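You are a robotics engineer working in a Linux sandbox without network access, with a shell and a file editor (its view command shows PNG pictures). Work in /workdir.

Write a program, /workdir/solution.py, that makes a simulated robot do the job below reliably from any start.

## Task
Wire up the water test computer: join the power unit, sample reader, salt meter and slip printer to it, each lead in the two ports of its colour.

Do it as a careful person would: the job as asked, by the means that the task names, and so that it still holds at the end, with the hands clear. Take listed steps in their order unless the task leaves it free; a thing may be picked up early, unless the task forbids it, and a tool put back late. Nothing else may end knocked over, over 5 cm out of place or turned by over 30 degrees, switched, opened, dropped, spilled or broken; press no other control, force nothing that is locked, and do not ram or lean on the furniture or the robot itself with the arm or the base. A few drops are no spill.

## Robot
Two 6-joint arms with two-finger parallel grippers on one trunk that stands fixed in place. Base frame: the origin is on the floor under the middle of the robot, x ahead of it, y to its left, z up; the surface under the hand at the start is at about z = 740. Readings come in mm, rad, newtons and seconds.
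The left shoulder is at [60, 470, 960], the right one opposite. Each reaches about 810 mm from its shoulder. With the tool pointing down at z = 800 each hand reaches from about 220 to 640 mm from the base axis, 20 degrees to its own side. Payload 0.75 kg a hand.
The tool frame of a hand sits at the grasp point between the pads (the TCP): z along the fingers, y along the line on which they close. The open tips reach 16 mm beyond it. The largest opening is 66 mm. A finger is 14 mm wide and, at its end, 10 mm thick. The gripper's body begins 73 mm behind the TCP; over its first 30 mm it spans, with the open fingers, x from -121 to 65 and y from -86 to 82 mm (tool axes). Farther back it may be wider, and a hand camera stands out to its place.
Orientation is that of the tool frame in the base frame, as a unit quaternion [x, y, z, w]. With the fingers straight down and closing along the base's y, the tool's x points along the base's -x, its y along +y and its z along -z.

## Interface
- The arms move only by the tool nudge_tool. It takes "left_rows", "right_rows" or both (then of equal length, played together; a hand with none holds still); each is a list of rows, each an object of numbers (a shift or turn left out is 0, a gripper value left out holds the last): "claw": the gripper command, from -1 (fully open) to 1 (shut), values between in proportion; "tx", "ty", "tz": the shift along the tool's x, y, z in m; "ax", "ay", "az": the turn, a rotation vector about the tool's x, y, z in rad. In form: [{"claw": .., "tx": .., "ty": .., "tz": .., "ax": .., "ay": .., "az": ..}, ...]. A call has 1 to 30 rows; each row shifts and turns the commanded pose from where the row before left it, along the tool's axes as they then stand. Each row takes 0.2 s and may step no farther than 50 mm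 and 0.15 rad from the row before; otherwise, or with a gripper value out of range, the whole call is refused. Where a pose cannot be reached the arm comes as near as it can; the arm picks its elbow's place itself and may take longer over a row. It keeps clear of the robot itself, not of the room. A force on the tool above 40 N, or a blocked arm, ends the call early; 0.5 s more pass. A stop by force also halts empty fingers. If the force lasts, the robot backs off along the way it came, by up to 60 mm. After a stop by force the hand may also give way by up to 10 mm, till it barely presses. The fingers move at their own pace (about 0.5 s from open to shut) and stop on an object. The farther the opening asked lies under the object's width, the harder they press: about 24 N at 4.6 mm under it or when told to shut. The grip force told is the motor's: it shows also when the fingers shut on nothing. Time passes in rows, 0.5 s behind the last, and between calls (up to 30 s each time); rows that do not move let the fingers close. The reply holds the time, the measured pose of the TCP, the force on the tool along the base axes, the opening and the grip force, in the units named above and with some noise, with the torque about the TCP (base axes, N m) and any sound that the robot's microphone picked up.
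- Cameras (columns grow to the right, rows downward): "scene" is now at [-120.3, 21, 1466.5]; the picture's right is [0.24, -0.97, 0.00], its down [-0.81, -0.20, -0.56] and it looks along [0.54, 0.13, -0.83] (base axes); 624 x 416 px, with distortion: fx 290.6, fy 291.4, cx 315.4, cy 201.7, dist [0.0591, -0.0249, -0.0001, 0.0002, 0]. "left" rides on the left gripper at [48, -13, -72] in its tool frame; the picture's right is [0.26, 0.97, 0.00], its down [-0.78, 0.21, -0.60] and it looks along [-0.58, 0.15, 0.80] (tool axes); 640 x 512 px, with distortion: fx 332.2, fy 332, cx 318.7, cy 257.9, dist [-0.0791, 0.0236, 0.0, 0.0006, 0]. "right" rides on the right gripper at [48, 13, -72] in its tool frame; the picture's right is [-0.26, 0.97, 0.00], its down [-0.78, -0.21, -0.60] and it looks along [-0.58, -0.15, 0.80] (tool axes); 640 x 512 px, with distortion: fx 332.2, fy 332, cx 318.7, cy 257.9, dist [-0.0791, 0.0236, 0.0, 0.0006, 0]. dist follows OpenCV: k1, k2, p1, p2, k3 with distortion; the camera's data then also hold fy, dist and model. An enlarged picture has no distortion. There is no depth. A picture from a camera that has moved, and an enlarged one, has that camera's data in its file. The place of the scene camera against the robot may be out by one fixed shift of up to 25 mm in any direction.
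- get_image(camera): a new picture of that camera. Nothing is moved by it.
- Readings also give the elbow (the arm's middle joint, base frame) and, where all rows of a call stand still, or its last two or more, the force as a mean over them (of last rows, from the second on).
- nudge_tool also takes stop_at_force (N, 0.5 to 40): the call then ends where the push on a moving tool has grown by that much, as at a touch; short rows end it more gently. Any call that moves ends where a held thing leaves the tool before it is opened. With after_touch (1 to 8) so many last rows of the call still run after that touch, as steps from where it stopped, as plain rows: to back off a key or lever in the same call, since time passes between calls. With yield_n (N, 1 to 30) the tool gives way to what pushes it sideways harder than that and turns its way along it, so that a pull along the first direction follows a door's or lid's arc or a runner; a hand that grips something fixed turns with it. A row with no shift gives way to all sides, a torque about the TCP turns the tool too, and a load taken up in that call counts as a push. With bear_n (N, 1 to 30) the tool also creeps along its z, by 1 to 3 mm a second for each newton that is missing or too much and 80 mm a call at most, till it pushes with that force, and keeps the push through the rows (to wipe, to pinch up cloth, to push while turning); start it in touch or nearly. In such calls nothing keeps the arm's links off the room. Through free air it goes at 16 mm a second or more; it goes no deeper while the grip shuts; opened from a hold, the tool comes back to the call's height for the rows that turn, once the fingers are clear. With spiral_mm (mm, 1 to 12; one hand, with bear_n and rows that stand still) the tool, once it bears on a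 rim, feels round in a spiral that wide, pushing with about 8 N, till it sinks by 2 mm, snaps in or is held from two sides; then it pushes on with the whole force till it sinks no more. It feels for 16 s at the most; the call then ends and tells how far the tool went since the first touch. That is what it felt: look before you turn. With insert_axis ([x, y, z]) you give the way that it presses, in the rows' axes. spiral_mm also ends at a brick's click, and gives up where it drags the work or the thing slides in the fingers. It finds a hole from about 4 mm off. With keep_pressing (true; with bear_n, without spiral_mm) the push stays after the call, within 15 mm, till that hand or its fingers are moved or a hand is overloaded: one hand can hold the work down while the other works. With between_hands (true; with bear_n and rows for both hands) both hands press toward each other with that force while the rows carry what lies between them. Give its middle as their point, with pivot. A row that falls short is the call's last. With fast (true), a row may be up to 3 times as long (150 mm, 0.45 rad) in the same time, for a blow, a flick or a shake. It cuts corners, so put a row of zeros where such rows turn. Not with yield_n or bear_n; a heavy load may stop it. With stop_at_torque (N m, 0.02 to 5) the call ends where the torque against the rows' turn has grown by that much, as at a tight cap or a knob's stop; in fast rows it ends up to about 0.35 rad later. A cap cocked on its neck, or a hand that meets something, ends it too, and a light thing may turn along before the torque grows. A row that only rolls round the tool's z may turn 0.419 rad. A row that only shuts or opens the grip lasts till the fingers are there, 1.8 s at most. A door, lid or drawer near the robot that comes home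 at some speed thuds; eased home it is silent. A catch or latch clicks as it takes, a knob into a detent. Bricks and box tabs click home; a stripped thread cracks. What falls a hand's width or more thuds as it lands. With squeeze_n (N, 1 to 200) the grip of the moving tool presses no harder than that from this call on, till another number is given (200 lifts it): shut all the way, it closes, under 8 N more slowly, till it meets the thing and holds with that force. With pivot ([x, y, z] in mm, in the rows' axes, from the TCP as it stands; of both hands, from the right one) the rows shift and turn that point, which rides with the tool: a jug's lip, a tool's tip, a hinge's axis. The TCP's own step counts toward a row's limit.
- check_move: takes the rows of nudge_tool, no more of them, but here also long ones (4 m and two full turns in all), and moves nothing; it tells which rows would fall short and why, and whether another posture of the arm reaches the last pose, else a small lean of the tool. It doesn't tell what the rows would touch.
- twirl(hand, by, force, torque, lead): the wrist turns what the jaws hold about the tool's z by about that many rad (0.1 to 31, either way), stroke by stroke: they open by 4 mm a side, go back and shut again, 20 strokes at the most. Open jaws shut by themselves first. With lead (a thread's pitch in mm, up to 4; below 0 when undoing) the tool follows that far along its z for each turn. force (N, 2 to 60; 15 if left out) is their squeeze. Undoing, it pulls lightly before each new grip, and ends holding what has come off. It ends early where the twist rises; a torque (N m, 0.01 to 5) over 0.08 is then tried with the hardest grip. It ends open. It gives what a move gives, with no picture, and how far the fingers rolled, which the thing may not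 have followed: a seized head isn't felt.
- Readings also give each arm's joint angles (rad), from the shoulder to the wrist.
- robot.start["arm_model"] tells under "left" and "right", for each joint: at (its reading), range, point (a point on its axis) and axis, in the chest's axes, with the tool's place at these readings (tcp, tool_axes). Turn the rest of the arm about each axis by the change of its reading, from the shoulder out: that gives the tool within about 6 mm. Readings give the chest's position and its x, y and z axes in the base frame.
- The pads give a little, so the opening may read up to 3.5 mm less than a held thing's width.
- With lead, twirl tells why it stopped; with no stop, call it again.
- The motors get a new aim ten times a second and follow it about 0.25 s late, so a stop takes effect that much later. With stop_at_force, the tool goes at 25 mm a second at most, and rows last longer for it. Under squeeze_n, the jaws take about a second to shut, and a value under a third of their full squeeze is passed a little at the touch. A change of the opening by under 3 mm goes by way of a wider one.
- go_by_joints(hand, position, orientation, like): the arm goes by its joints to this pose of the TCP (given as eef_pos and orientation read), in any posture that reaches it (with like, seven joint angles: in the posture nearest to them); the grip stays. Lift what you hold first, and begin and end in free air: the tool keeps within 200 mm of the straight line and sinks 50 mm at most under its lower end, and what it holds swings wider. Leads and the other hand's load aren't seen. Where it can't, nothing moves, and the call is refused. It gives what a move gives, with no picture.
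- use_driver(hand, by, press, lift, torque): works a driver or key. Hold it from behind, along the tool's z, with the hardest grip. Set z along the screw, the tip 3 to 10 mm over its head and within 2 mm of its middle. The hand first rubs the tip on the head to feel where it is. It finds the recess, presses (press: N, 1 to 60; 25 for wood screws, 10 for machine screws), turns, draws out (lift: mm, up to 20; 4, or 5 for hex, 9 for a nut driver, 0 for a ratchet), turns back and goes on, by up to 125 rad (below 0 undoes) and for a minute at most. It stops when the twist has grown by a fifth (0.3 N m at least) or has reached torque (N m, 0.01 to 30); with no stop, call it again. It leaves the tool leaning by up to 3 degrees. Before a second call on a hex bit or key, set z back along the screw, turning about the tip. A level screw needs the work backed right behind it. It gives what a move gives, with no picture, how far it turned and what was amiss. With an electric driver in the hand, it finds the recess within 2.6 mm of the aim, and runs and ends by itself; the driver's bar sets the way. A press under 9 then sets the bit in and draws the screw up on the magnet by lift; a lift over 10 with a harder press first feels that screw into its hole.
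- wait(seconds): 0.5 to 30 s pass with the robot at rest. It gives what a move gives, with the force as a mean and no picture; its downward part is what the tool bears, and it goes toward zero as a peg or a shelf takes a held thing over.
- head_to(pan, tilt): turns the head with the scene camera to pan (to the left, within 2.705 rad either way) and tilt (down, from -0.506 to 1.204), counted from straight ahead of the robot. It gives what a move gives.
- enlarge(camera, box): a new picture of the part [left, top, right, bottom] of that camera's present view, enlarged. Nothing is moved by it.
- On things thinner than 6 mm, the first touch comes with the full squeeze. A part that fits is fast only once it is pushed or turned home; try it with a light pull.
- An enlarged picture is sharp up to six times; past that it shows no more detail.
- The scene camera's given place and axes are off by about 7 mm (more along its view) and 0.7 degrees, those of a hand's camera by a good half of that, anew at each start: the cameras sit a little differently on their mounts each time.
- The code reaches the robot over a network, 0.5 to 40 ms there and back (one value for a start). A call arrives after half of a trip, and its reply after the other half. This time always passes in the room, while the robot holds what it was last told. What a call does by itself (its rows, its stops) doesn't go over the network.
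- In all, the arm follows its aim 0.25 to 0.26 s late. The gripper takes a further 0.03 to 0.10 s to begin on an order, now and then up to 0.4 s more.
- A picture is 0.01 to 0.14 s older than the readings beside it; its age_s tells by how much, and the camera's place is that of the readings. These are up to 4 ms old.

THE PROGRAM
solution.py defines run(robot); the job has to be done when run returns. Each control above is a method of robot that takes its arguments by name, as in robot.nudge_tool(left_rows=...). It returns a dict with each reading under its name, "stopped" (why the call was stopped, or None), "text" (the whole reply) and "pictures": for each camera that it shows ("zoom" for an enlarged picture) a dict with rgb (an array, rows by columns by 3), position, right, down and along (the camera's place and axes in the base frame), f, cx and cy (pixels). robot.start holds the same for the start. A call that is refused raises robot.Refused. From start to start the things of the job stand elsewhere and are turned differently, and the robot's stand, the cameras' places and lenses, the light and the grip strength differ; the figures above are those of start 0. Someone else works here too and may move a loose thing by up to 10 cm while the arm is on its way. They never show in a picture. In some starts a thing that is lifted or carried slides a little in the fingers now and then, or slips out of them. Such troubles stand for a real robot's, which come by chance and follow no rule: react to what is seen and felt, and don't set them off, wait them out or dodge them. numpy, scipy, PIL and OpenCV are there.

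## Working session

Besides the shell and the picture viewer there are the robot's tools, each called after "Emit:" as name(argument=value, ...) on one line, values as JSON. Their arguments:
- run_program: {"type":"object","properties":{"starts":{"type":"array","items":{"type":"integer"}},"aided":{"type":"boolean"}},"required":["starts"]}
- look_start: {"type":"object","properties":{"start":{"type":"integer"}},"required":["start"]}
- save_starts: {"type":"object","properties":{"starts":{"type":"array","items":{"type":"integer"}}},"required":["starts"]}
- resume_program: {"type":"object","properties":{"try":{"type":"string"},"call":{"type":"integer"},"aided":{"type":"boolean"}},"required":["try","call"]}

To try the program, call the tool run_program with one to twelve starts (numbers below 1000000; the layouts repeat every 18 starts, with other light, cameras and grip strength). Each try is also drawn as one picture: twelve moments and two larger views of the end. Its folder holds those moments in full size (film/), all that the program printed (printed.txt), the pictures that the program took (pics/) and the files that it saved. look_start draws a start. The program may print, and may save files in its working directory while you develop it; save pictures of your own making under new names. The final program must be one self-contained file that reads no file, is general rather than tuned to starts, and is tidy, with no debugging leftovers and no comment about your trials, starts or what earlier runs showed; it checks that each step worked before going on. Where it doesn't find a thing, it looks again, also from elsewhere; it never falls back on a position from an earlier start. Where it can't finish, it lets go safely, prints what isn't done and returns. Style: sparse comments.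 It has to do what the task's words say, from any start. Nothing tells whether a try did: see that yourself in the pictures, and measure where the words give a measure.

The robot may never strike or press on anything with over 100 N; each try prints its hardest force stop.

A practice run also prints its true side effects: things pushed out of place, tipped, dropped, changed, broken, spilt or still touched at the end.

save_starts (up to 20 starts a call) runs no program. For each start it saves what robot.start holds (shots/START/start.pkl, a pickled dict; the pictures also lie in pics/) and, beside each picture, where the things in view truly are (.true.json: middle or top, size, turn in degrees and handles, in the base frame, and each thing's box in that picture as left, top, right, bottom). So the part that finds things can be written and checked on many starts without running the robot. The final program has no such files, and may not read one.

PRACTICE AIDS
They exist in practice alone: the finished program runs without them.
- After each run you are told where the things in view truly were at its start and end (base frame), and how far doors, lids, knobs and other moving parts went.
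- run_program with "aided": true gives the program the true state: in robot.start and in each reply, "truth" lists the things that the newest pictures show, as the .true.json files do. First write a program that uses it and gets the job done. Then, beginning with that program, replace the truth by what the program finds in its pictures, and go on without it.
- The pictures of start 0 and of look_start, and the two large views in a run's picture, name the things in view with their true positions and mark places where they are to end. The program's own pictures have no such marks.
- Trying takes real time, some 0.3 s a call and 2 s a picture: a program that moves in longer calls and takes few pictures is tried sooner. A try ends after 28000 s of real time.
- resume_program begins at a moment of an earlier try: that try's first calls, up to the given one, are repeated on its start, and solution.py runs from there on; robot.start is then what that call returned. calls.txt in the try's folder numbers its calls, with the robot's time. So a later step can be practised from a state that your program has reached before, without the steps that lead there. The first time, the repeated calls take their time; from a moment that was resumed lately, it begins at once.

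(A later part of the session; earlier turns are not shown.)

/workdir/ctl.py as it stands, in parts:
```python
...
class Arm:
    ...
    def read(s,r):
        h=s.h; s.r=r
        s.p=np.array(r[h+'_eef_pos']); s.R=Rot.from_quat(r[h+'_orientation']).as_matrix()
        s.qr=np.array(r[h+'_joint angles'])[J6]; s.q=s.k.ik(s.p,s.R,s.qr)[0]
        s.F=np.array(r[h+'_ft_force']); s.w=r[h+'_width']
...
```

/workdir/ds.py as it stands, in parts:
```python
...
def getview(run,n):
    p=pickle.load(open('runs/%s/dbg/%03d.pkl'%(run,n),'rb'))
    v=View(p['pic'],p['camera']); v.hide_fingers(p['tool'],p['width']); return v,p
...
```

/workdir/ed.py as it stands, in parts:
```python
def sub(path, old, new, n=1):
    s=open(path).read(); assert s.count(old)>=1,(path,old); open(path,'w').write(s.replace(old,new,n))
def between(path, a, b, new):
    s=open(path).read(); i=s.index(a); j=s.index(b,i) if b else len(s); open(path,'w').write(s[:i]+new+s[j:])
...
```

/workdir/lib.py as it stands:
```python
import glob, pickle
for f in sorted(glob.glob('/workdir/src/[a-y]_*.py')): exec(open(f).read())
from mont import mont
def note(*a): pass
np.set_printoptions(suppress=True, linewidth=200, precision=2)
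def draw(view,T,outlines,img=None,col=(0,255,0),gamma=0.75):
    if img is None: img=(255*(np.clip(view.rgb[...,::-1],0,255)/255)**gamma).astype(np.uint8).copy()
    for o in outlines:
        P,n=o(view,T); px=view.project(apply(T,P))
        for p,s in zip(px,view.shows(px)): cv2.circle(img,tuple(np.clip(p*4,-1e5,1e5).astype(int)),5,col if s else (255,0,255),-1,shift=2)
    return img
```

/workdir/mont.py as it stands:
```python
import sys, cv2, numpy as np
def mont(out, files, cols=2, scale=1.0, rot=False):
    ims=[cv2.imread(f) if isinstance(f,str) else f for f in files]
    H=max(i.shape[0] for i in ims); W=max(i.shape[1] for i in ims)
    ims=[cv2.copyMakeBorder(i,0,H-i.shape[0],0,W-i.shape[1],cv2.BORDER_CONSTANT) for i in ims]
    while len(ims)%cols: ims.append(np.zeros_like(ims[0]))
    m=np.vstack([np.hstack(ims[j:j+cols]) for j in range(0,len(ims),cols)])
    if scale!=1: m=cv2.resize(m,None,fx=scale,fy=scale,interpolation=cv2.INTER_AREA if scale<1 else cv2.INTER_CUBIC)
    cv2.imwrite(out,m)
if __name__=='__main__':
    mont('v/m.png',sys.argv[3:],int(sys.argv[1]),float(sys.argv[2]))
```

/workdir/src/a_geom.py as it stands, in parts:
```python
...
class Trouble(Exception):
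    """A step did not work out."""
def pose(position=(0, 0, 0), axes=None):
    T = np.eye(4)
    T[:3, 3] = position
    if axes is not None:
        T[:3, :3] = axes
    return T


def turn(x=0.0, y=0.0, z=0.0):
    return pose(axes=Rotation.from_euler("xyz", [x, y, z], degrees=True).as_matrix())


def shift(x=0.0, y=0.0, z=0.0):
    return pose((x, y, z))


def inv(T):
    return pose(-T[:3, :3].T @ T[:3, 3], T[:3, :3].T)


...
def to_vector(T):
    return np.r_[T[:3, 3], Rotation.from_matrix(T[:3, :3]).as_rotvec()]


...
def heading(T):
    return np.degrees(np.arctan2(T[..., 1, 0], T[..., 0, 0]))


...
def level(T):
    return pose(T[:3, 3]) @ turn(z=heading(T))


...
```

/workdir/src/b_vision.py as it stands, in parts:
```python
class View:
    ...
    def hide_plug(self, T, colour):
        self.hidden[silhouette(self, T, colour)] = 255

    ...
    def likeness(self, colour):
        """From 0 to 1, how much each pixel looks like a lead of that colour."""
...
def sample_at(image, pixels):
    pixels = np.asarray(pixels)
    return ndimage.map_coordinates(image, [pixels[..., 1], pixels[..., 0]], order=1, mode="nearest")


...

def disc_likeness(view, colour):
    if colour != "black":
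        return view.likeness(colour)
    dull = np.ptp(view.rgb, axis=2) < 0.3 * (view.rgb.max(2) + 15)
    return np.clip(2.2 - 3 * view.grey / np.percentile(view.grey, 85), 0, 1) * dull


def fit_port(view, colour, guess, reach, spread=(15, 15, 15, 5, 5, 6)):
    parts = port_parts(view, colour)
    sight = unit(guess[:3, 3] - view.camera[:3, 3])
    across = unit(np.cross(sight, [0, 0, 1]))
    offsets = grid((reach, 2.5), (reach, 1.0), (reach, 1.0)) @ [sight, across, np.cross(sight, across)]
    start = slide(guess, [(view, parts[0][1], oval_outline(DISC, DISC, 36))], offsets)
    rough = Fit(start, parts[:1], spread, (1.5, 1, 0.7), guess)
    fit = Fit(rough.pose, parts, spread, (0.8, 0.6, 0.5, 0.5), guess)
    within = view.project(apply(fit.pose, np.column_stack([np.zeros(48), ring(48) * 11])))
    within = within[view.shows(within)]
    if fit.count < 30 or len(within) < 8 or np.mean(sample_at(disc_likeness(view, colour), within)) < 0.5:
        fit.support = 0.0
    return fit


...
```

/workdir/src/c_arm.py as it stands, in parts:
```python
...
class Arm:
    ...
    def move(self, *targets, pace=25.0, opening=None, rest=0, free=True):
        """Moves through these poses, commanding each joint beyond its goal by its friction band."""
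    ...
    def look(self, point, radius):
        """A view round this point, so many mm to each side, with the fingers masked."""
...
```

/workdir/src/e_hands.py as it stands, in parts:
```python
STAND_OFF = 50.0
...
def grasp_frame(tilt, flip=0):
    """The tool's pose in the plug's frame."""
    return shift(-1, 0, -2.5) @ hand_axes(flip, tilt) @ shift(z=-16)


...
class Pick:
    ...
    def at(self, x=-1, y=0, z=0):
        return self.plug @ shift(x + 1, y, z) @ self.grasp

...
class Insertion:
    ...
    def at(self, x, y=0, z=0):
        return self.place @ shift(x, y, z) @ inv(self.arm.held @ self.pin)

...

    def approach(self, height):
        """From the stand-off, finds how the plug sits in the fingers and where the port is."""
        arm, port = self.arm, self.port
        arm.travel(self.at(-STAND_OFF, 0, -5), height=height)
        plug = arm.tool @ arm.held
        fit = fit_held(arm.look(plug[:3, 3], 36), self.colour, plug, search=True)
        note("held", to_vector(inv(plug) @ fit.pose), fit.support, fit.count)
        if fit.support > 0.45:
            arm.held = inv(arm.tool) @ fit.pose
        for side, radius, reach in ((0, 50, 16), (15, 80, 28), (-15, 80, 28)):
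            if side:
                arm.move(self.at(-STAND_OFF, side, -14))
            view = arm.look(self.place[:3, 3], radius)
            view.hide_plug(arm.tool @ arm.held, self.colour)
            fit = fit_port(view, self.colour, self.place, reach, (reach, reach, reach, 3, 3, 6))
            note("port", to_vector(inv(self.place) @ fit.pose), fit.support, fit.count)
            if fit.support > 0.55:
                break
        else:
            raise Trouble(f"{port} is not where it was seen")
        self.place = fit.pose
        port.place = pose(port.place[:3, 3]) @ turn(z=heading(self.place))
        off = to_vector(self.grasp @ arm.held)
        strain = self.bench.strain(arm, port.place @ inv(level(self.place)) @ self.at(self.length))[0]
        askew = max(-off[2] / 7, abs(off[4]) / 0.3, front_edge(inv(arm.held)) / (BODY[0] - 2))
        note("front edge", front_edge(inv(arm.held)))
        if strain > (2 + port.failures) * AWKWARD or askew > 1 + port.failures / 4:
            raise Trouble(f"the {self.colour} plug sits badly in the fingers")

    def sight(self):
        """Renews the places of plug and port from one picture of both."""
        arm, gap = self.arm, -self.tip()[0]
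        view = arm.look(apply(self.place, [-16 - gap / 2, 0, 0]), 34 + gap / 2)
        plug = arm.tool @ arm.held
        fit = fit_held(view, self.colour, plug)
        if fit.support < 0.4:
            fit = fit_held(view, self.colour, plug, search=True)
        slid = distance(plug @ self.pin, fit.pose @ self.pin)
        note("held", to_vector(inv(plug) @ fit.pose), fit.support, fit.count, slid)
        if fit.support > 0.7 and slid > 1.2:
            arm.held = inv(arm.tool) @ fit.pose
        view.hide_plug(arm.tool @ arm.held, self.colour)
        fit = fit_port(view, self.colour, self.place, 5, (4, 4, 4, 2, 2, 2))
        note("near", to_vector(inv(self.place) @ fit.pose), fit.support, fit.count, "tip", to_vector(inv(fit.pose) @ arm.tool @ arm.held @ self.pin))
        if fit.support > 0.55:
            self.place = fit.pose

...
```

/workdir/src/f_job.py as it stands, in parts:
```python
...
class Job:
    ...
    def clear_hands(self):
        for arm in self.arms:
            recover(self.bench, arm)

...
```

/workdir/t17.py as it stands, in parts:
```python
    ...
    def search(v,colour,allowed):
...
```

```bash
cd /workdir; cat src/f_job.py; cat src/z_debug.py; cat build.sh lg.sh
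```

```text
AWKWARD = 10.0
PORT_TILTS = (14, 20, 26, 32, 38, 44)
RELAY_TILTS = (-15, 0, 14, 20, 26, 38)
# A plug that intrudes by more mm than this is moved out of the way.
IN_THE_WAY = 22.0


class Job:
    def __init__(self, robot):
        self.arms = [Arm(robot, side) for side in ("left", "right")]
        self.bench = Bench(robot, self.arms)
        self.order, self.doubtful, self.uppers = [], [], []
        self.untanglings = 0

    def cost(self, arm, tools):
        cost = self.bench.strain(arm, tools)
        return cost + 100 * (cost > AWKWARD)

    def direct_ways(self, plugs, port):
        """Each arm and grasp, with what it costs to take each of these plugs straight to the port."""
        for arm, tilt in itertools.product(self.arms, PORT_TILTS):
            grasp = grasp_frame(tilt)
            tools = [port.place @ shift(-gap) @ grasp for gap in (BODY[0], STAND_OFF + 25)]
            at_port = self.cost(arm, tools).max() + excess((arm.stretch(arm.frame @ tools[0]) - 0.85) / 0.035)
            if at_port < 150:
                yield at_port + self.cost(arm, plugs @ grasp) + ((tilt - 22) / 16) ** 2, arm, grasp

    def intrusion(self, port, points):
        """By how many mm this port's plug, lying at these points, is in the way of the plugs that go in before it."""
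        earlier = self.order[:self.order.index(port)]
        worst = self.bench.intrusion(earlier, points)
        for first in (p for p in earlier if p.colour == port.colour):
            # On the wrong side of its other end, a lead would loop over itself.
            x, y = np.moveaxis(points[..., :2] - first.place[:2, 3], -1, 0)
            worst = np.maximum(worst, SIDE_ROOM + x / 4 - y * np.sign(port.place[1, 3] - first.place[1, 3]))
        return worst

    def relay_ways(self, port, wish):
        """Each arm and grasp, with the best spot to lay the port's plug down at and the cost of that."""
        plug = port.plug
        spots, costs, swept = self.bench.clear_spots(plug, port.colour)
        for end in (p.place if p.filled else p.plug for p in self.bench.ports_of(port.colour) if p is not port):
            costs += 0 if end is None else excess((distance(spots, end) - LEAD + 100) / 20)
        costs += distance(spots, plug) / 150
        # A plug stays as it is laid only if it points away from its lead.
        ahead, aside, _ = apply(inv(plug), spots[:, :3, 3]).T
        bearing = heading(plug) + np.degrees(np.arctan2(aside, 130 + np.maximum(ahead, 0)))
        costs += excess((np.abs(wrap(bearing - heading(spots))) - 25) / 25)
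        onward = np.min([np.full(len(spots), 300)] + [way[0] for way in self.direct_ways(spots, port)], 0)
        if wish:
            intrusion = self.intrusion(port, spots[:, :3, 3])
            costs += wish(spots) + 14 * swept + np.minimum(excess(intrusion / 7), 6 + np.abs(intrusion) / 6) + np.minimum(onward / 3, 3)
        else:
            costs += onward + swept + np.clip(self.bench.hemming(spots[:, :3, 3]) - PENNED, 0, 30) / 10
        best = np.argsort(costs)[:1500]
        spots, costs = spots[best], costs[best]
        for arm, tilt, flip in itertools.product(self.arms, RELAY_TILTS, (0, 180)):
            grasp = grasp_frame(tilt, flip)
            at_plug = self.cost(arm, plug @ grasp)[0]
            if at_plug < 100 + (0 if wish else 3 * AWKWARD):
                swing = np.abs(wrap(heading(spots) + flip) - wrap(heading(plug) + flip))
                total = costs + 2 * self.cost(arm, spots @ grasp) + 300 * (swing > 160)
                yield at_plug + total.min() + ((tilt - 14) / 16) ** 2 + flip / 90 + 6 + 5 * port.relays, arm, grasp, spots[np.argmin(total)]

    def plan(self, port, wish=None):
        """How to take the port's plug to the port or, with a wish, to the spot on the table that costs least by it.

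        Gives the port, the arm, its grasp, and the spot if the plug is to be laid down; None if no arm reaches.
        """
        plug = port.plug
        ways = [] if wish else [(cost[0], arm, grasp, None) for cost, arm, grasp in self.direct_ways(plug[None], port)
                                if cost[0] < 100 + 3 * AWKWARD]
        if min((way[0] for way in ways), default=np.inf) > 7 or port.failures > 2:
            ways += self.relay_ways(port, wish)
        luck = np.random.default_rng(port.failures)
        ways.sort(key=lambda way: way[0] + luck.uniform(0, 2 * port.failures))
        for cost, arm, grasp, spot in ways[:10]:
            goal = port.place @ shift(-BODY[0]) if spot is None else spot
            start, end = (arm.frame @ T @ grasp for T in (plug, goal))
            if arm.can_follow([raised(start, 60), start, raised(start, 60), raised(end, 30), end]):
                note("plan", str(port), plug, arm.side, "tilt", np.degrees(np.arcsin(grasp[0, 2])), "cost", cost, "spot", spot, "wish" if wish else "")
                port.relays += spot is not None and not wish
                port.failures += spot is not None and port.relays > 3
                port.waits += bool(wish)
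                return port, arm, grasp, spot
        return None

    def carrying_height(self, port):
        """Lifted high, a lead that is in at its other end does not sweep the table, but it lifts what lies across it."""
        other, = (p for p in self.bench.ports_of(port.colour) if p is not port)
        across = self.bench.hemming(other.place[:3, 3]) > SIDE_ROOM and self.bench.hemming(port.plug[:3, 3]) < PENNED
        return HIGH if other.filled and not across else CRUISE

    def carry(self, port, arm, grasp, spot):
        try:
            if port.failures and spot is None:
                register(self.bench, arm, port.place[1, 3])
            foremost = BODY[0] - 7.5 - front_edge(grasp) if spot is None else 5
            Pick(self.bench, arm, port.colour, arm.frame @ port.plug, grasp).take(foremost, port.failures)
            if spot is None:
                Insertion(self.bench, arm, port, grasp).run(self.carrying_height(port))
            else:
                lay_down(arm, spot, self.carrying_height(port))
                port.last_plug = spot
        except Trouble:
            port.failures += 1
            raise

    def assign(self, colour):
        """Gives the open ports of a colour their plugs, and tells both ports, the one nearer to the plugs first."""
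        plugs = self.bench.loose[colour]
        near, far = sorted(self.bench.ports_of(colour), key=lambda p: (not p.filled, sum(distance(p.place, T) ** 2 for T in plugs)))
        side = np.sign(far.place[1, 3] - near.place[1, 3])
        skip = near.filled or len(plugs) == 1 and distance(far.last_plug, plugs[0]) < distance(near.last_plug, plugs[0])
        plugs = [None] * int(skip) + sorted(plugs, key=lambda T: side * T[1, 3] - 0.3 * T[0, 3]) + [None] * 2
        for port, plug in zip((near, far), plugs):
            port.plug, port.last_plug = plug, port.last_plug if plug is None else plug
        return near, far

    def arrange(self):
        """Gives each port its turn.

        The inner devices' leads go in at one end first and are completed last. In between, the outer leads
        are laid across them one after the other, so that no loose plug has to be taken from under a lead.
        """
        bench = self.bench
        middle = np.mean([p.place[1, 3] for p in bench.ports if p.on_computer])
        pairs = sorted((self.assign(c) for c in COLOURS if bench.ports_of(c)), key=lambda pair: max(abs(p.place[1, 3] - middle) for p in pair))

        def hindrance(pair):
            others = [p.plug[:3, 3] for outer in pairs[2:] for p in outer if p not in pair and p.plug is not None]
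            return (-sum(p.filled for p in pair), sum(p.plug is None for p in pair),
                    max(bench.intrusion(pair, np.reshape(others, (-1, 3))), default=0))

        order = [near for near, _ in pairs[:2]] + [p for pair in sorted(pairs[2:], key=hindrance) for p in pair]
        order += [far for _, far in pairs[1::-1]]
        self.order = sorted(order, key=lambda p: 0 if p.filled else p.failures // 3)

    def toward(self, port):
        """The next move toward plugging this port: first the plugs that are in its way are moved off."""
        later = [p for p in self.order[self.order.index(port) + 1:] if p.plug is not None and p.waits + p.failures < 4]
        for other in sorted(later, key=lambda p: p.colour != port.colour):
            own = [p for p in self.order[:self.order.index(other)] if p.colour == port.colour]
            in_way = lambda T: self.intrusion(other, T[:3, 3]) if other.colour == port.colour else self.bench.intrusion(own, T[:3, 3])
            if in_way(other.plug) > IN_THE_WAY:
                move = self.plan(other, lambda spots: 0)
                if move and in_way(move[-1]) < in_way(other.plug) - IN_THE_WAY:
                    return move
                note("not moved", str(other), in_way(other.plug))
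        return self.plan(port)

    def far_pair(self):
        """The inner ports of the two leads that end up wide apart: hooked together, these would not reach."""
        for left, right in itertools.permutations(filter(None, map(self.bench.ports_of, COLOURS)), 2):
            if left[0].place[1, 3] - right[1].place[1, 3] > 100:
                return left[0], right[1]
        return ()

    def untangle(self, left, right):
        """The move that takes the upper of two crossed leads off the lower, if they are crossed."""
        if left.plug is None or right.plug is None or self.untanglings > 8:
            return None
        self.untanglings += 1
        if left.plug[0, 3] > right.plug[0, 3]:
            overlap = (inv(left.plug) @ right.plug)[1, 3]
        else:
            overlap = -(inv(right.plug) @ left.plug)[1, 3]
        if not self.uppers and self.untanglings < 3:
            uppers = self.bench.crossings((left.colour, right.colour), (left.plug, right.plug))
            crossed = overlap + 20 * (len(uppers) % 2) > 0
            # The black lead is seen more surely where it lies on top.
            self.uppers = sorted(uppers, key=lambda colour: colour != "black")[:1] if crossed else uppers[:2]
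        else:
            crossed = overlap > 0
            self.uppers = self.uppers if len(self.uppers) % 2 == crossed else self.uppers[1:]
        uppers = self.uppers
        note("untangle", uppers, overlap)
        if not crossed and len(set(uppers)) < 2:
            self.untanglings = np.inf
            return None
        upper, lower = (right, left) if uppers[:1] == [right.colour] else (left, right)
        side = 1 if (upper is left) == crossed else -1
        if crossed and len(set(uppers)) < 2 and side * (upper.place[1, 3] - lower.plug[1, 3]) > 40:
            return self.toward(upper)
        beyond = lambda spots: side * (inv(lower.plug) @ spots)[..., 1, 3]
        outer, = (p for p in self.bench.ports_of(upper.colour) if p is not upper)
        if crossed and outer.plug is not None and beyond(outer.plug) < 100 and outer.waits < 3:
            return self.plan(outer, lambda spots: excess((130 - beyond(spots)) / 4))
        return self.plan(upper, lambda spots: ((beyond(spots) - 55) / 7) ** 2)

    def next_move(self):
        self.bench.survey()
        self.arrange()
        port = next((p for p in self.order if p.plug is not None and p.failures < 10), None)
        if port is None:
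            return None
        pair = self.far_pair()
        move = port in pair and self.untangle(*pair) or self.toward(port)
        if move is None:
            port.failures += 1
            raise Trouble(f"no arm reaches the {port.colour} plug")
        return move

    def plug_in(self):
        idle = 0
        for _ in range(70):
            try:
                move = self.next_move()
                if move:
                    self.carry(*move)
            except Trouble as trouble:
                print(f"Trouble: {trouble}.")
                self.clear_hands()
                continue
            idle = 0 if move else idle + 1
            if idle > 2 or idle and all(p.filled for p in self.bench.ports):
                return

    def clear_hands(self):
        for arm in self.arms:
            recover(self.bench, arm)

    def inspect(self):
        """Goes over all plugs that are in, since a tug on a lead loosens a plug without a sound."""
        self.doubtful = []
        for arm in self.arms:
            for port in sorted(self.bench.ports, key=lambda p: arm.sign * p.place[1, 3]):
                try:
                    if port.filled and port.insertion.arm is arm and not port.insertion.inspect():
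                        self.doubtful.append(port)
                except Trouble as trouble:
                    print(f"Trouble: {trouble}.")
                    self.doubtful.append(port)
                    recover(self.bench, arm)
            recover(self.bench, arm)
        return not self.doubtful

    def work(self):
        bench = self.bench
        for arm in self.arms:
            arm.park()
        for arm in self.arms:
            arm.calibrate()
            arm.park()
        bench.find_ports()
        for arm in self.arms:
            register(bench, arm, 190 * arm.sign)
            arm.park()
        for _ in range(3):
            self.plug_in()
            if self.inspect():
                return

    def report(self):
        missing = [str(p) for p in self.bench.ports if not p.filled or p in self.doubtful]
        missing += [f"the {c} ports (not found)" for c in COLOURS if not self.bench.ports_of(c)]
        print("Not done: no plug is surely home in " + ", ".join(missing) + "." if missing else "All four leads are plugged in.")


def run(robot):
    job = Job(robot)
    try:
        job.work()
    except Trouble as trouble:
        print(f"Trouble: {trouble}.")
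    job.clear_hands()
    job.report()


import os, pickle, time
np.set_printoptions(suppress=True, linewidth=200, precision=1)
_calls = [0]; _pics = [0]


def _fmt(a):
    if isinstance(a, np.ndarray):
        if a.shape == (4, 4): return "<%d %d %d y%d>" % (*a[:3, 3], heading(a))
        if a.shape == (6,) and np.abs(a[3:]).max() < 3.2 and not getattr(a, "raw", 0): a = a * [1, 1, 1, 57.3, 57.3, 57.3]
        return "[" + " ".join("%.1f" % v for v in a.ravel()) + "]"
    if isinstance(a, (float, np.floating)): return "%.2f" % a
    if isinstance(a, (list, tuple)): return "(" + ", ".join(_fmt(x) for x in a) + ")"
    return str(a)


def note(*a):
    print("#%d p%d" % (_calls[0], _pics[0]), *[_fmt(x) for x in a], flush=True)


def extra(r):
    return [l for l in r["text"].split("\n") if not l.startswith(("left", "right", "chest", "head", "clock", "stops so far"))]


_fit = Fit.__init__; _last = []
def _fit2(self, start, parts, *a, **k):
    _fit(self, start, parts, *a, **k)
    view = parts[0][0]
    if getattr(view, "number", None) is None: return
    img = getattr(view, "drawn", None)
    if img is None:
        img = view.drawn = (255 * (np.clip(view.rgb[..., ::-1], 0, 255) / 255) ** 0.75).astype(np.uint8).copy()
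    img = img.copy()
    for v, _, o in parts:
        if v is view:
            px = v.project(apply(self.pose, o(v, self.pose)[0]))
            for p, s in zip(px, v.shows(px)):
                cv2.circle(img, tuple(np.clip(p * 4, -1e5, 1e5).astype(int).tolist()), 5, (0, 255, 0) if s else (255, 0, 255), -1, shift=2)
    cv2.putText(img, "p%d s%.2f" % (view.number, self.support), (5, 25), 0, 0.8, (0, 255, 255), 2)
    cv2.imwrite("dbg/%03d.jpg" % view.number, img)
Fit.__init__ = _fit2

_look = Arm.look
def _look2(self, *a, **k):
    v = _look(self, *a, **k); _pics[0] += 1; v.number = _pics[0]
    cv2.imwrite("dbg/%03d.jpg" % v.number, np.clip(v.rgb[..., ::-1], 0, 255).astype(np.uint8))
    pickle.dump(dict(pic=_last[0], camera=v.camera, tool=self.tool, width=self.width, side=self.side), open("dbg/%03d.pkl" % v.number, "wb"))
    return v
Arm.look = _look2


_rec = []
_send = Arm.send
def _send2(self, rows, **options):
    before = dict(tool0=self.tool, joints0=self.joints.copy(), command=self.command, held=self.held is not None)
    try:
        return _send(self, rows, **options)
    finally:
        r = _reply[0]
        _rec.append(dict(before, n=_calls[0], side=self.side, rows=rows, options=options, tool=self.tool, joints=self.joints.copy(), after=self.command,
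                         cj=self.solve(before["command"])[0], force=r[self.side + "_ft_force"], torque=r[self.side + "_torque"], clock=r["clock"], stopped=r["stopped"], width=self.width))
Arm.send = _send2
_reply = [None]


class _Robot:
    def __init__(self, r): self.r = r; self.start = r.start; self.Refused = r.Refused
    def __getattr__(self, n):
        f = getattr(self.r, n)
        def g(**k):
            _calls[0] += 1
            out = f(**k)
            if n == "nudge_tool": _reply[0] = out
            if n == "enlarge": _last[:] = [out["pictures"]["zoom"]]
            if n in ("nudge_tool", "go_by_joints", "wait") and extra(out): note("!!", str(extra(out)).replace("; the commanded pose is now the measured one", "")[:260])
            if n == "check_move" and "short" in out["text"]: note("check", out["text"][:130])
            if n == "enlarge" and k["camera"] == "scene": pickle.dump(_last[0], open("dbg/s%03d.pkl" % _calls[0], "wb"))
            return out
        return g


_run = run
def run(robot):
    os.makedirs("dbg", exist_ok=True)
    import sys
    out = sys.stdout; sys.stdout = open("log.txt", "w")
    try: _run(_Robot(robot))
    finally:
        pickle.dump(dict(rec=_rec, start={k: v for k, v in robot.start.items() if k != "pictures"}), open("rec.pkl", "wb"))
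        sys.stdout.close(); sys.stdout = out
        print("".join(l for l in open("log.txt") if not l.startswith("#"))[-900:])
#!/bin/bash
cd /workdir; cat src/[a-y]_*.py src/z_debug.py > solution.py; python3 -m py_compile solution.py
#!/bin/bash
# usage: lg.sh run [from] [to]
d=$(ls -d /workdir/runs/$1* | head -1)
grep -v " miss " $d/log.txt | grep -v "!! \['stops so far[^']*'\]$" | sed "s/'stops so far[^']*', //; s/the \(left\|right\) tool went since the first touch/went/; s/stopped in row . (\(left\|right\) hand): //" | awk -v a=${2:-0} -v b=${3:-99999} '{ if ($0 ~ /^#/) {n=substr($1,2)+0}; if (n>=a && n<=b) print }' | cut -c1-${W:-170}
```

```bash
cd /workdir; ls runs | tail -20; for d in runs/022_* runs/023_*; do echo $d $(ls $d/dbg/*.pkl 2>/dev/null | wc -l); grep -h " port \[" $d/log.txt | awk '{ if ($(NF-1)<0.85) print }' | cut -c1-100; done; cat ed.py; cat pv.py | head -30
```

```text
020_start57
020_start61
021_start59
021_start63
021_start69
021_start73
021_start75
021_start79
022_start80
022_start84
022_start85
022_start86
022_start87
022_start91
023_start105
023_start81
023_start90
023_start92
023_start96
023_start97
runs/022_start80 75
#162 p34 port [1.8 -1.3 3.2 -0.0 0.3 -4.2] 0.00 96
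runs/022_start84 70
runs/022_start85 122
runs/022_start86 116
#163 p30 port [-1.5 -0.5 1.7 -0.0 -0.1 0.0] 0.00 92
runs/022_start87 171
#272 p50 port [-1.8 -0.9 0.8 -0.0 -1.1 -0.2] 0.00 89
runs/022_start91 51
#234 p37 port [1.6 -0.3 1.6 0.0 -0.2 -0.3] 0.00 84
runs/023_start105 46
runs/023_start81 47
runs/023_start90 46
runs/023_start92 51
runs/023_start96 187
#363 p71 port [1.0 -1.6 3.3 0.0 -1.3 -0.3] 0.00 88
#404 p80 port [-17.6 -11.5 4.9 0.0 -0.0 3.7] 0.65 47
runs/023_start97 196
#257 p58 port [-0.2 0.4 2.1 0.0 -0.9 -2.8] 0.00 94
def sub(path, old, new, n=1):
    s=open(path).read(); assert s.count(old)>=1,(path,old); open(path,'w').write(s.replace(old,new,n))
def between(path, a, b, new):
    s=open(path).read(); i=s.index(a); j=s.index(b,i) if b else len(s); open(path,'w').write(s[:i]+new+s[j:])
G,V,A,B,H,J=('/workdir/src/'+n+'.py' for n in ('a_geom','b_vision','c_arm','d_bench','e_hands','f_job'))
# pv.py run n1 n2 ... : raw crops round the pin
from ds import *
import sys
ims=[]
for a in sys.argv[1:]:
    if '_' in a: run=a; continue
    v,p=getview(run,int(a)); im=p['pic']['rgb'][...,::-1].copy()
    c=v.project(apply(p['tool'],[-14,0,12])); k=380/(2*19*v.scale(p['tool'][:3,3]))
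    im=cv2.warpAffine(im,np.array([[k,0,190-k*c[0]],[0,k,190-k*c[1]]]),(380,380),flags=cv2.INTER_CUBIC)
    im=(255*(im/255)**0.7).astype(np.uint8); cv2.putText(im,run[-2:]+' '+a,(3,15),0,.5,(255,255,0),1); ims.append(im)
mont('v/m.png',ims,4,1)
```

```bash
cd /workdir; cat ds.py; python3 - <<'E'
import cv2,numpy as np
fs=[('022_start80',34),('022_start86',30),('022_start87',50),('022_start91',37),('023_start96',71),('023_start96',80),('023_start97',58),('023_start96',81)]
ims=[cv2.resize(cv2.imread(f'runs/{r}/dbg/{n:03d}.jpg'),(400,320)) for r,n in fs]
cv2.imwrite('v/m.png',np.vstack([np.hstack(ims[:4]),np.hstack(ims[4:])]))
E
```

```text
# dataset of hand looks: (run, pic number, kind, colour, tilt, flip)
from lib import *
import re
def getview(run,n):
    p=pickle.load(open('runs/%s/dbg/%03d.pkl'%(run,n),'rb'))
    v=View(p['pic'],p['camera']); v.hide_fingers(p['tool'],p['width']); return v,p
def items(runs):
    for run in runs:
        first=False
        for l in open(f'runs/{run}/log.txt'):
            w=l.split()
            if not l.startswith('#'): continue
            if w[2]=='plan': colour=w[4]; tilt=float(re.search(r'tilt (\S+)',l)[1])
            if w[2]=='grip': first=True; gx=float(w[3])
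            if w[2] in('plug','plug2'): yield run,int(w[1][1:]),w[2],colour,tilt,0
            if w[2]=='held': yield run,int(w[1][1:]),'held0' if first else 'held',colour,tilt,gx; first=False
def guess(p,kind,tilt,gx):
    g=grasp_frame(tilt)
    if kind.startswith('held'): return p['tool']@inv(shift(gx+1)@g)
    return level(p['tool']@inv(shift(0,0,55 if kind=='plug' else 24)@g))
RUNS='017_start33 017_start2 016_start9 018_start43 018_start48 018_start37 018_start39'.split()
def crop(v,T,im,size=250,mm=28):
    c=v.project(apply(T,[-3,0,0])); k=size/(2*mm*v.scale(T[:3,3]))
    return cv2.warpAffine(im,np.array([[k,0,size/2-k*c[0]],[0,k,size/2-k*c[1]]]),(size,size),flags=cv2.INTER_LINEAR)
```

View /workdir/v/m.png

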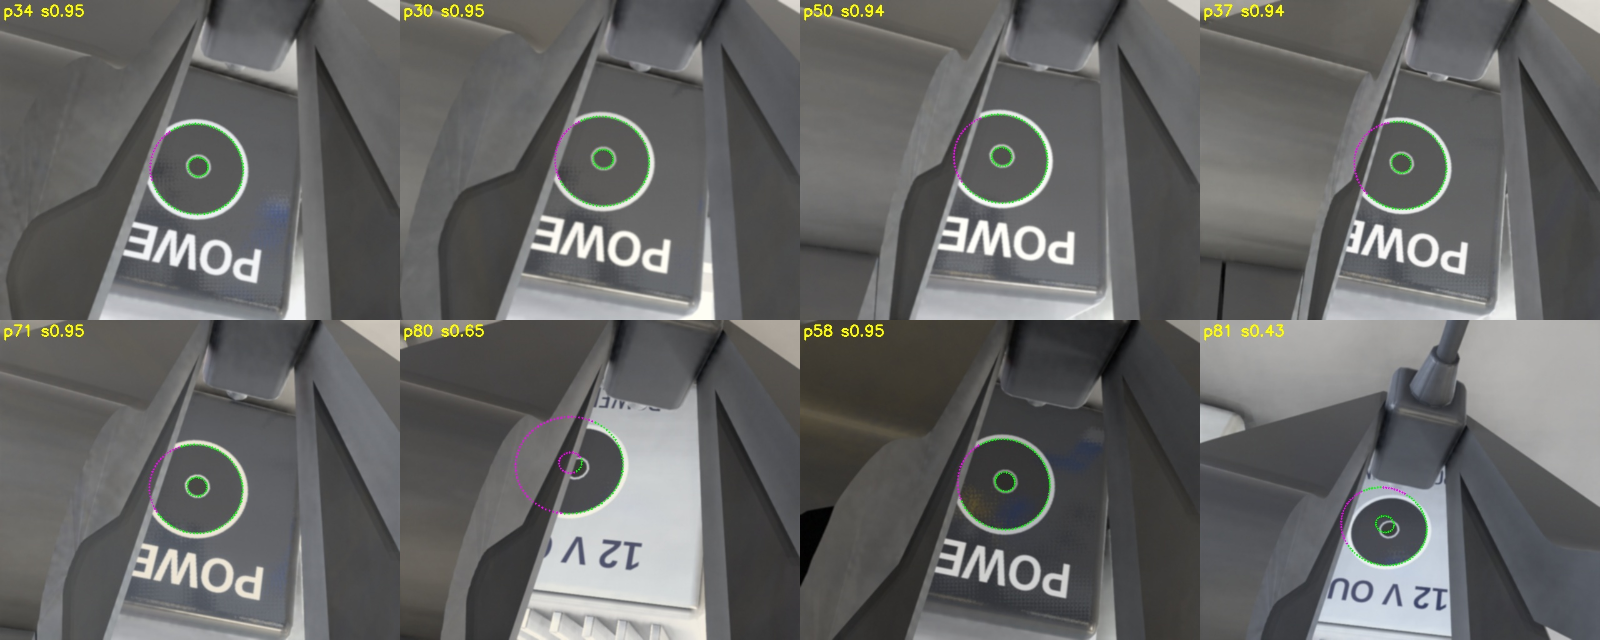

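```bash
cd /workdir; cp -r src old/src_v8; cat lib.py | head -30; python3 - <<'E'
from ed import *
sub(V,'''def disc_likeness(view, colour):
    if colour != "black":
        return view.likeness(colour)
    dull = np.ptp(view.rgb, axis=2) < 0.3 * (view.rgb.max(2) + 15)
    return np.clip(2.2 - 3 * view.grey / np.percentile(view.grey, 85), 0, 1) * dull
''','''def disc_likeness(view, colour, white_share=15):
    if colour != "black":
        return view.likeness(colour)
    dull = np.ptp(view.rgb, axis=2) < 0.3 * (view.rgb.max(2) + 15)
    return np.clip(2.2 - 3 * view.grey / np.percentile(view.grey, 100 - white_share), 0, 1) * dull
''')
sub(V,'''    if fit.count < 30 or len(within) < 8 or np.mean(sample_at(disc_likeness(view, colour), within)) < 0.5:''','''    if fit.count < least or len(within) < 8 or np.mean(sample_at(disc_likeness(view, colour, 0.5), within)) < 0.5:''')
sub(V,'''def fit_port(view, colour, guess, reach, spread=(15, 15, 15, 5, 5, 6)):''','''def fit_port(view, colour, guess, reach, spread, least=30):''')
between(H,'''        for side, radius, reach in ((0, 50, 16), (15, 80, 28), (-15, 80, 28)):''','''        port.place = pose(port.place[:3, 3]) @ turn(z=heading(self.place))''','''        self.place = self.find_port()
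''')
sub(H,'''    def approach(self, height):''','''    def find_port(self):
        """Looks for the port, which may have shifted and turned, from one stand after another."""
        arm, fits = self.arm, []
        for side, radius, reach in ((0, 50, 16), (15, 80, 28), (-15, 80, 28)):
            if side:
                arm.move(self.at(-STAND_OFF, side, -14))
            view = arm.look(self.place[:3, 3], radius)
            view.hide_plug(arm.tool @ arm.held, self.colour)
            for yaw in (0, -15, 15):
                fits.append(fit_port(view, self.colour, self.place @ turn(z=yaw), reach, (reach, reach, reach, 3, 3, 6)))
                note("port", to_vector(inv(self.place) @ fits[-1].pose), fits[-1].support, fits[-1].count)
                if fits[-1].support > 0.85 and fits[-1].count > 60:
                    return fits[-1].pose
        best = max(fits, key=lambda fit: fit.support * min(fit.count, 70))
        if best.support < 0.55:
            raise Trouble(f"{self.port} is not where it was seen")
        return best.pose

    def approach(self, height):''')
sub(H,'''self.place, 5, (4, 4, 4, 2, 2, 2))''','''self.place, 5, (4, 4, 4, 2, 2, 2), 20)''')
E
cat runs/02[0-3]_*/log.txt | grep " port \[" | awk '{print $NF, $(NF-1)}' | sort -n | awk '{printf "%s/%s ", $1,$2}'; echo; W=150 ./lg.sh 023_start96 395 440
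```

```text
import glob, pickle
for f in sorted(glob.glob('/workdir/src/[a-y]_*.py')): exec(open(f).read())
from mont import mont
def note(*a): pass
np.set_printoptions(suppress=True, linewidth=200, precision=2)
def draw(view,T,outlines,img=None,col=(0,255,0),gamma=0.75):
    if img is None: img=(255*(np.clip(view.rgb[...,::-1],0,255)/255)**gamma).astype(np.uint8).copy()
    for o in outlines:
        P,n=o(view,T); px=view.project(apply(T,P))
        for p,s in zip(px,view.shows(px)): cv2.circle(img,tuple(np.clip(p*4,-1e5,1e5).astype(int)),5,col if s else (255,0,255),-1,shift=2)
    return img
34/1.00 37/1.00 39/0.99 40/0.99 45/0.98 46/0.96 47/0.65 50/0.96 52/0.97 54/0.96 54/0.97 64/0.92 64/0.96 67/0.91 67/0.93 67/0.97 68/0.95 69/0.99 73/0.89 74/0.95 74/0.96 75/0.97 76/0.94 76/0.96 76/0.96 76/0.96 76/0.99 77/0.95 78/0.97 79/0.95 79/0.98 80/0.95 81/0.94 81/0.94 81/0.95 81/0.96 81/0.99 82/0.94 82/0.95 82/0.95 82/0.97 83/0.95 84/0.00 84/0.94 84/0.97 85/0.95 86/0.00 87/0.00 87/0.94 88/0.00 88/0.94 89/0.00 89/0.94 90/0.96 90/0.97 91/0.97 92/0.00 92/0.97 94/0.00 94/0.94 94/0.95 94/0.95 94/0.96 95/0.00 96/0.00 97/0.94 97/0.96 97/0.98 98/0.92 98/0.92 98/0.94 98/0.99 99/0.96 99/0.98 100/0.96 100/0.97 100/0.98 100/0.99 101/0.99 103/0.93 103/0.94 103/0.98 104/0.96 104/0.96 107/0.99 109/0.91 109/0.96 109/0.97 109/0.99 110/0.97 112/0.00 112/0.97 113/0.97 113/0.98 114/0.00 114/0.25 114/0.90 114/0.95 114/0.96 114/0.97 115/0.96 116/0.93 116/0.95 116/0.98 116/0.99 117/0.98 119/0.99 122/0.98 122/0.99 123/0.96 125/0.95 125/0.95 125/0.98 128/0.90 128/0.96 131/0.98 132/0.97 132/0.97 133/0.95 133/0.96 134/0.97 136/0.96 136/0.97 136/0.99 136/0.99 137/0.97 137/0.98 140/0.97 142/0.96 142/0.99 143/0.93 144/0.98 145/0.96 145/0.98 145/0.99 146/0.93 146/0.95 146/0.98 151/0.93 151/0.99 152/0.97 154/0.98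 
#395 p77 plug black 0.93 0.88 [2.5 1.2 -3.9 0.5 1.2 -2.3]
#397 p78 plug2 [0.0 0.0 0.0 2.3 1.1 -0.0] 0.90 clutter (1, 2, 1, 2, 2, 2, 2, 2, 2, 2, 1, 4, 19, 35)
#400 p78 grip -3.00 0 16.80
#400 p78 DRAW BACK
#403 p79 held [0.8 0.1 1.3 -0.1 -1.4 -0.3] 0.97 59
#404 p80 port [-17.6 -11.5 4.9 0.0 -0.0 3.7] 0.65 47
#404 p80 front edge 4.64
#406 p81 held [0.2 0.0 -0.1 -0.1 -0.4 -0.0] 0.94 58 0.17
#406 p81 near [0.0 -0.3 0.4 0.0 0.1 0.5] 0.43 82 tip [-22.8 -0.9 -1.5 0.2 0.4 -0.7]
#408 p82 held [0.4 0.1 -0.4 -0.2 -0.6 0.0] 0.97 58 0.45
#408 p82 near [-0.9 -0.3 1.0 -0.0 0.4 0.4] 0.53 65 tip [-8.1 -0.2 -2.5 -0.2 -0.2 -0.2]
#410 p83 held [0.5 0.1 -0.5 -0.1 -0.5 0.0] 0.96 58 0.59
#410 p83 near [-0.9 -0.0 1.7 -0.0 0.5 0.6] 0.71 47 tip [-1.0 0.4 -1.4 -0.1 -0.7 -0.5]
#411 p83 enter [3.9 0.6 -0.3] [-12.1 1.3 2.1]
#412 p83 enter [7.9 1.3 -0.2] [-10.2 2.0 4.2]
#413 p84 held [0.6 0.1 -0.6 0.0 -0.7 -0.2] 0.93 59 0.68
#413 p84 near [0.2 0.3 0.8 -0.0 0.1 0.1] 0.00 27 tip [7.7 1.0 -1.0 -0.1 -0.2 -0.3]
#414 p84 seat [12.6 2.0 -0.1] [-13.0 1.5 1.6] False
#415 p84 seat [17.4 1.8 -0.9] [-13.5 1.4 3.0] False
#415 p84 BACK OUT
#418 p85 held [0.2 0.1 -0.1 -0.1 -0.4 0.2] 0.97 58 0.24
#418 p85 near [-0.6 -0.3 -0.1 -0.0 0.1 0.2] 0.50 68 tip [-20.2 0.0 1.0 0.2 -0.4 -0.4]
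#420 p86 held [0.3 0.1 -0.3 -0.1 -0.2 0.3] 0.97 57 0.42
#420 p86 near [-0.4 -0.1 0.4 0.0 0.2 0.3] 0.57 57 tip [-8.4 0.2 -0.2 0.0 -0.0 -0.5]
#422 p87 held [0.4 0.1 -0.4 -0.1 -0.4 0.2] 0.96 58 0.54
#422 p87 near [-0.4 0.1 0.7 -0.0 0.2 0.3] 0.73 44 tip [-0.3 0.9 -0.8 0.2 -0.2 -0.4]
#423 p87 enter [3.6 -0.1 0.2] [-12.2 2.1 1.8]
#424 p87 enter [6.8 0.2 -0.2] [-12.8 1.7 1.7]
#425 p88 held [0.6 0.1 -0.5 -0.0 -0.7 -0.0] 0.95 58 0.63
#425 p88 near [0.4 0.1 0.5 0.0 0.1 0.0] 0.00 27 tip [6.5 0.1 -0.7 -0.1 -0.1 0.1]
#426 p88 seat [11.0 0.1 -0.8] [-12.9 1.5 1.9] False
#427 p88 seat [15.8 0.3 -0.5] [-11.7 0.5 2.8] False
#427 p88 BACK OUT
#430 p89 held [0.3 0.1 -0.3 -0.2 -0.7 0.3] 0.97 58 0.35
#430 p89 near [-0.6 -0.3 -0.8 -0.0 0.1 0.0] 0.47 69 tip [-20.5 0.5 1.2 0.0 -0.0 -0.1]
#432 p90 held [0.3 0.1 -0.4 -0.1 -0.3 0.4] 0.97 58 0.48
#432 p90 near [-0.2 -0.1 -0.2 -0.0 0.1 0.1] 0.59 54 tip [-8.8 0.4 0.4 -0.2 -0.1 0.2]
#434 p91 held [0.5 0.1 -0.5 -0.1 -0.5 0.3] 0.96 58 0.58
#434 p91 near [-0.2 0.0 0.5 0.0 0.2 0.2] 0.76 41 tip [-1.3 0.0 0.0 -0.0 -0.2 0.0]
#435 p91 enter [3.9 -0.5 -0.1] [-11.8 2.8 2.5]
#436 p91 enter [7.1 -0.5 -0.2] [-13.0 1.7 1.7]
#437 p92 held [0.6 0.1 -0.6 -0.0 -0.8 0.0] 0.95 59 0.65
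#437 p92 near [0.6 -0.2 0.7 0.0 0.1 -0.0] 0.00 26 tip [6.5 -0.4 -0.8 -0.0 -0.2 0.0]
#438 p92 seat [11.7 -0.6 -0.5] [-12.2 0.9 3.5] False
#439 p92 seat [15.8 -0.5 -1.8] [-12.4 1.1 2.9] False
#439 p92 BACK OUT
Trouble: the plug did not snap into the black port of the power unit.
```

```bash
cd /workdir; python3 - <<'E'
from ed import *
sub(J,'''        self.untanglings = 0

''','''        self.untanglings = 0
        self.faults = (Trouble, robot.Refused, ValueError, IndexError, cv2.error)

''')
s=open(J).read()
s=s.replace('''        except Trouble:
            port.failures += 1''','''        except self.faults:
            port.failures += 1''').replace('''            except Trouble as trouble:
                print(f"Trouble: {trouble}.")
                self.clear_hands()''','''            except self.faults as trouble:
                print(f"Trouble: {trouble}.")
                if not isinstance(trouble, Trouble): note("EXCEPTION", __import__("traceback").format_exc())
                self.clear_hands()''').replace('''                except Trouble as trouble:
                    print(f"Trouble: {trouble}.")
                    self.doubtful''','''                except self.faults as trouble:
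                    print(f"Trouble: {trouble}.")
                    if not isinstance(trouble, Trouble): note("EXCEPTION", __import__("traceback").format_exc())
                    self.doubtful''').replace('''    except Trouble as trouble:
        print(f"Trouble: {trouble}.")
    job.clear''','''    except job.faults as trouble:
        print(f"Trouble: {trouble}.")
        if not isinstance(trouble, Trouble): note("EXCEPTION", __import__("traceback").format_exc())
    job.clear''')
open(J,'w').write(s)
E
grep -n "faults" src/f_job.py; ./build.sh
cat > t30.py <<'E'
from ds import *
for run,n,col,tilt in [('023_start96',80,'black',None),('023_start96',71,'black',None),('022_start86',30,'black',None),('023_start97',58,'black',None)]:
    for l in open(f'runs/{run}/log.txt'):
        w=l.split()
        if l.startswith('#') and int(w[1][1:])<n and w[2]=='plan': tilt=float(re.search(r'tilt (\S+)',l)[1])
    v,p=getview(run,n)
    plug=p['tool']@inv(shift(-2)@grasp_frame(tilt))
    v.hide_plug(plug,col)
    g=level(plug)@shift(25+50,0,5)
    for yaw in (0,-15,15):
        f=fit_port(v,col,g@turn(z=yaw),16,(16,16,16,3,3,6))
        print(run,n,yaw,to_vector(inv(g)@f.pose)*[1,1,1,57,57,57],round(f.support,2),f.count)
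E
python3 t30.py; python3 t25.py 9 13 0 2>&1 | tail -45 | cut -c1-130
```

```text
16:        self.faults = (Trouble, robot.Refused, ValueError, IndexError, cv2.error)
108:        except self.faults:
214:            except self.faults as trouble:
235:                except self.faults as trouble:
269:    except job.faults as trouble:
023_start96 80 0 [-19.61 -12.01   0.62   0.01   0.06   3.96] 0.65 47
023_start96 80 -15 [ -7.76  -9.72  -6.66   0.01   0.07 -14.16] 0.37 55
023_start96 80 15 [-4.09 -9.87 -4.74  0.11 -0.85 19.3 ] 0.97 55
023_start96 71 0 [-0.   -0.85  1.23  0.   -1.27 -0.2 ] 0.95 88
023_start96 71 -15 [-0.1  -0.85  1.26 -0.17 -1.29 -0.67] 0.95 88
023_start96 71 15 [ 0.14 -0.84  1.18  0.15 -1.17  0.24] 0.95 88
022_start86 30 0 [-1.49 -0.47  0.89 -0.   -0.07 -0.02] 0.95 92
022_start86 30 -15 [-1.54 -0.47  0.91 -0.02 -0.1  -0.34] 0.95 92
022_start86 30 15 [-1.43 -0.47  0.87  0.   -0.01  0.28] 0.95 92
023_start97 58 0 [ 1.01  0.96  0.97  0.   -0.93 -2.71] 0.95 94
023_start97 58 -15 [ 0.95  0.97  0.99 -0.12 -0.93 -3.04] 0.95 94
023_start97 58 15 [ 1.06  0.96  0.95  0.12 -0.91 -2.38] 0.95 94
 9 redLw(211,-189,-18°r14) redR bluRw(208,170,18°l14) bluL yelLw(135,44,0°l14) blaR blaL yelLr(213,-27,0°l14) yelL yelR bluR redL
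13 redLw(197,-100,0°r14) redR bluRw(198,223,0°l14) bluL blaLw(66,205,0°l26) blaRw(98,133,0°l14) yelRw(72,-154,0°r14) yelLr(111,43,
 0 redLw(190,-110,0°r14) redR bluL yelRw(82,-146,0°r14) yelLr(154,34,18°l14) yelL yelR blaR blaL bluRr(118,34,-18°l0) bluR redL
```

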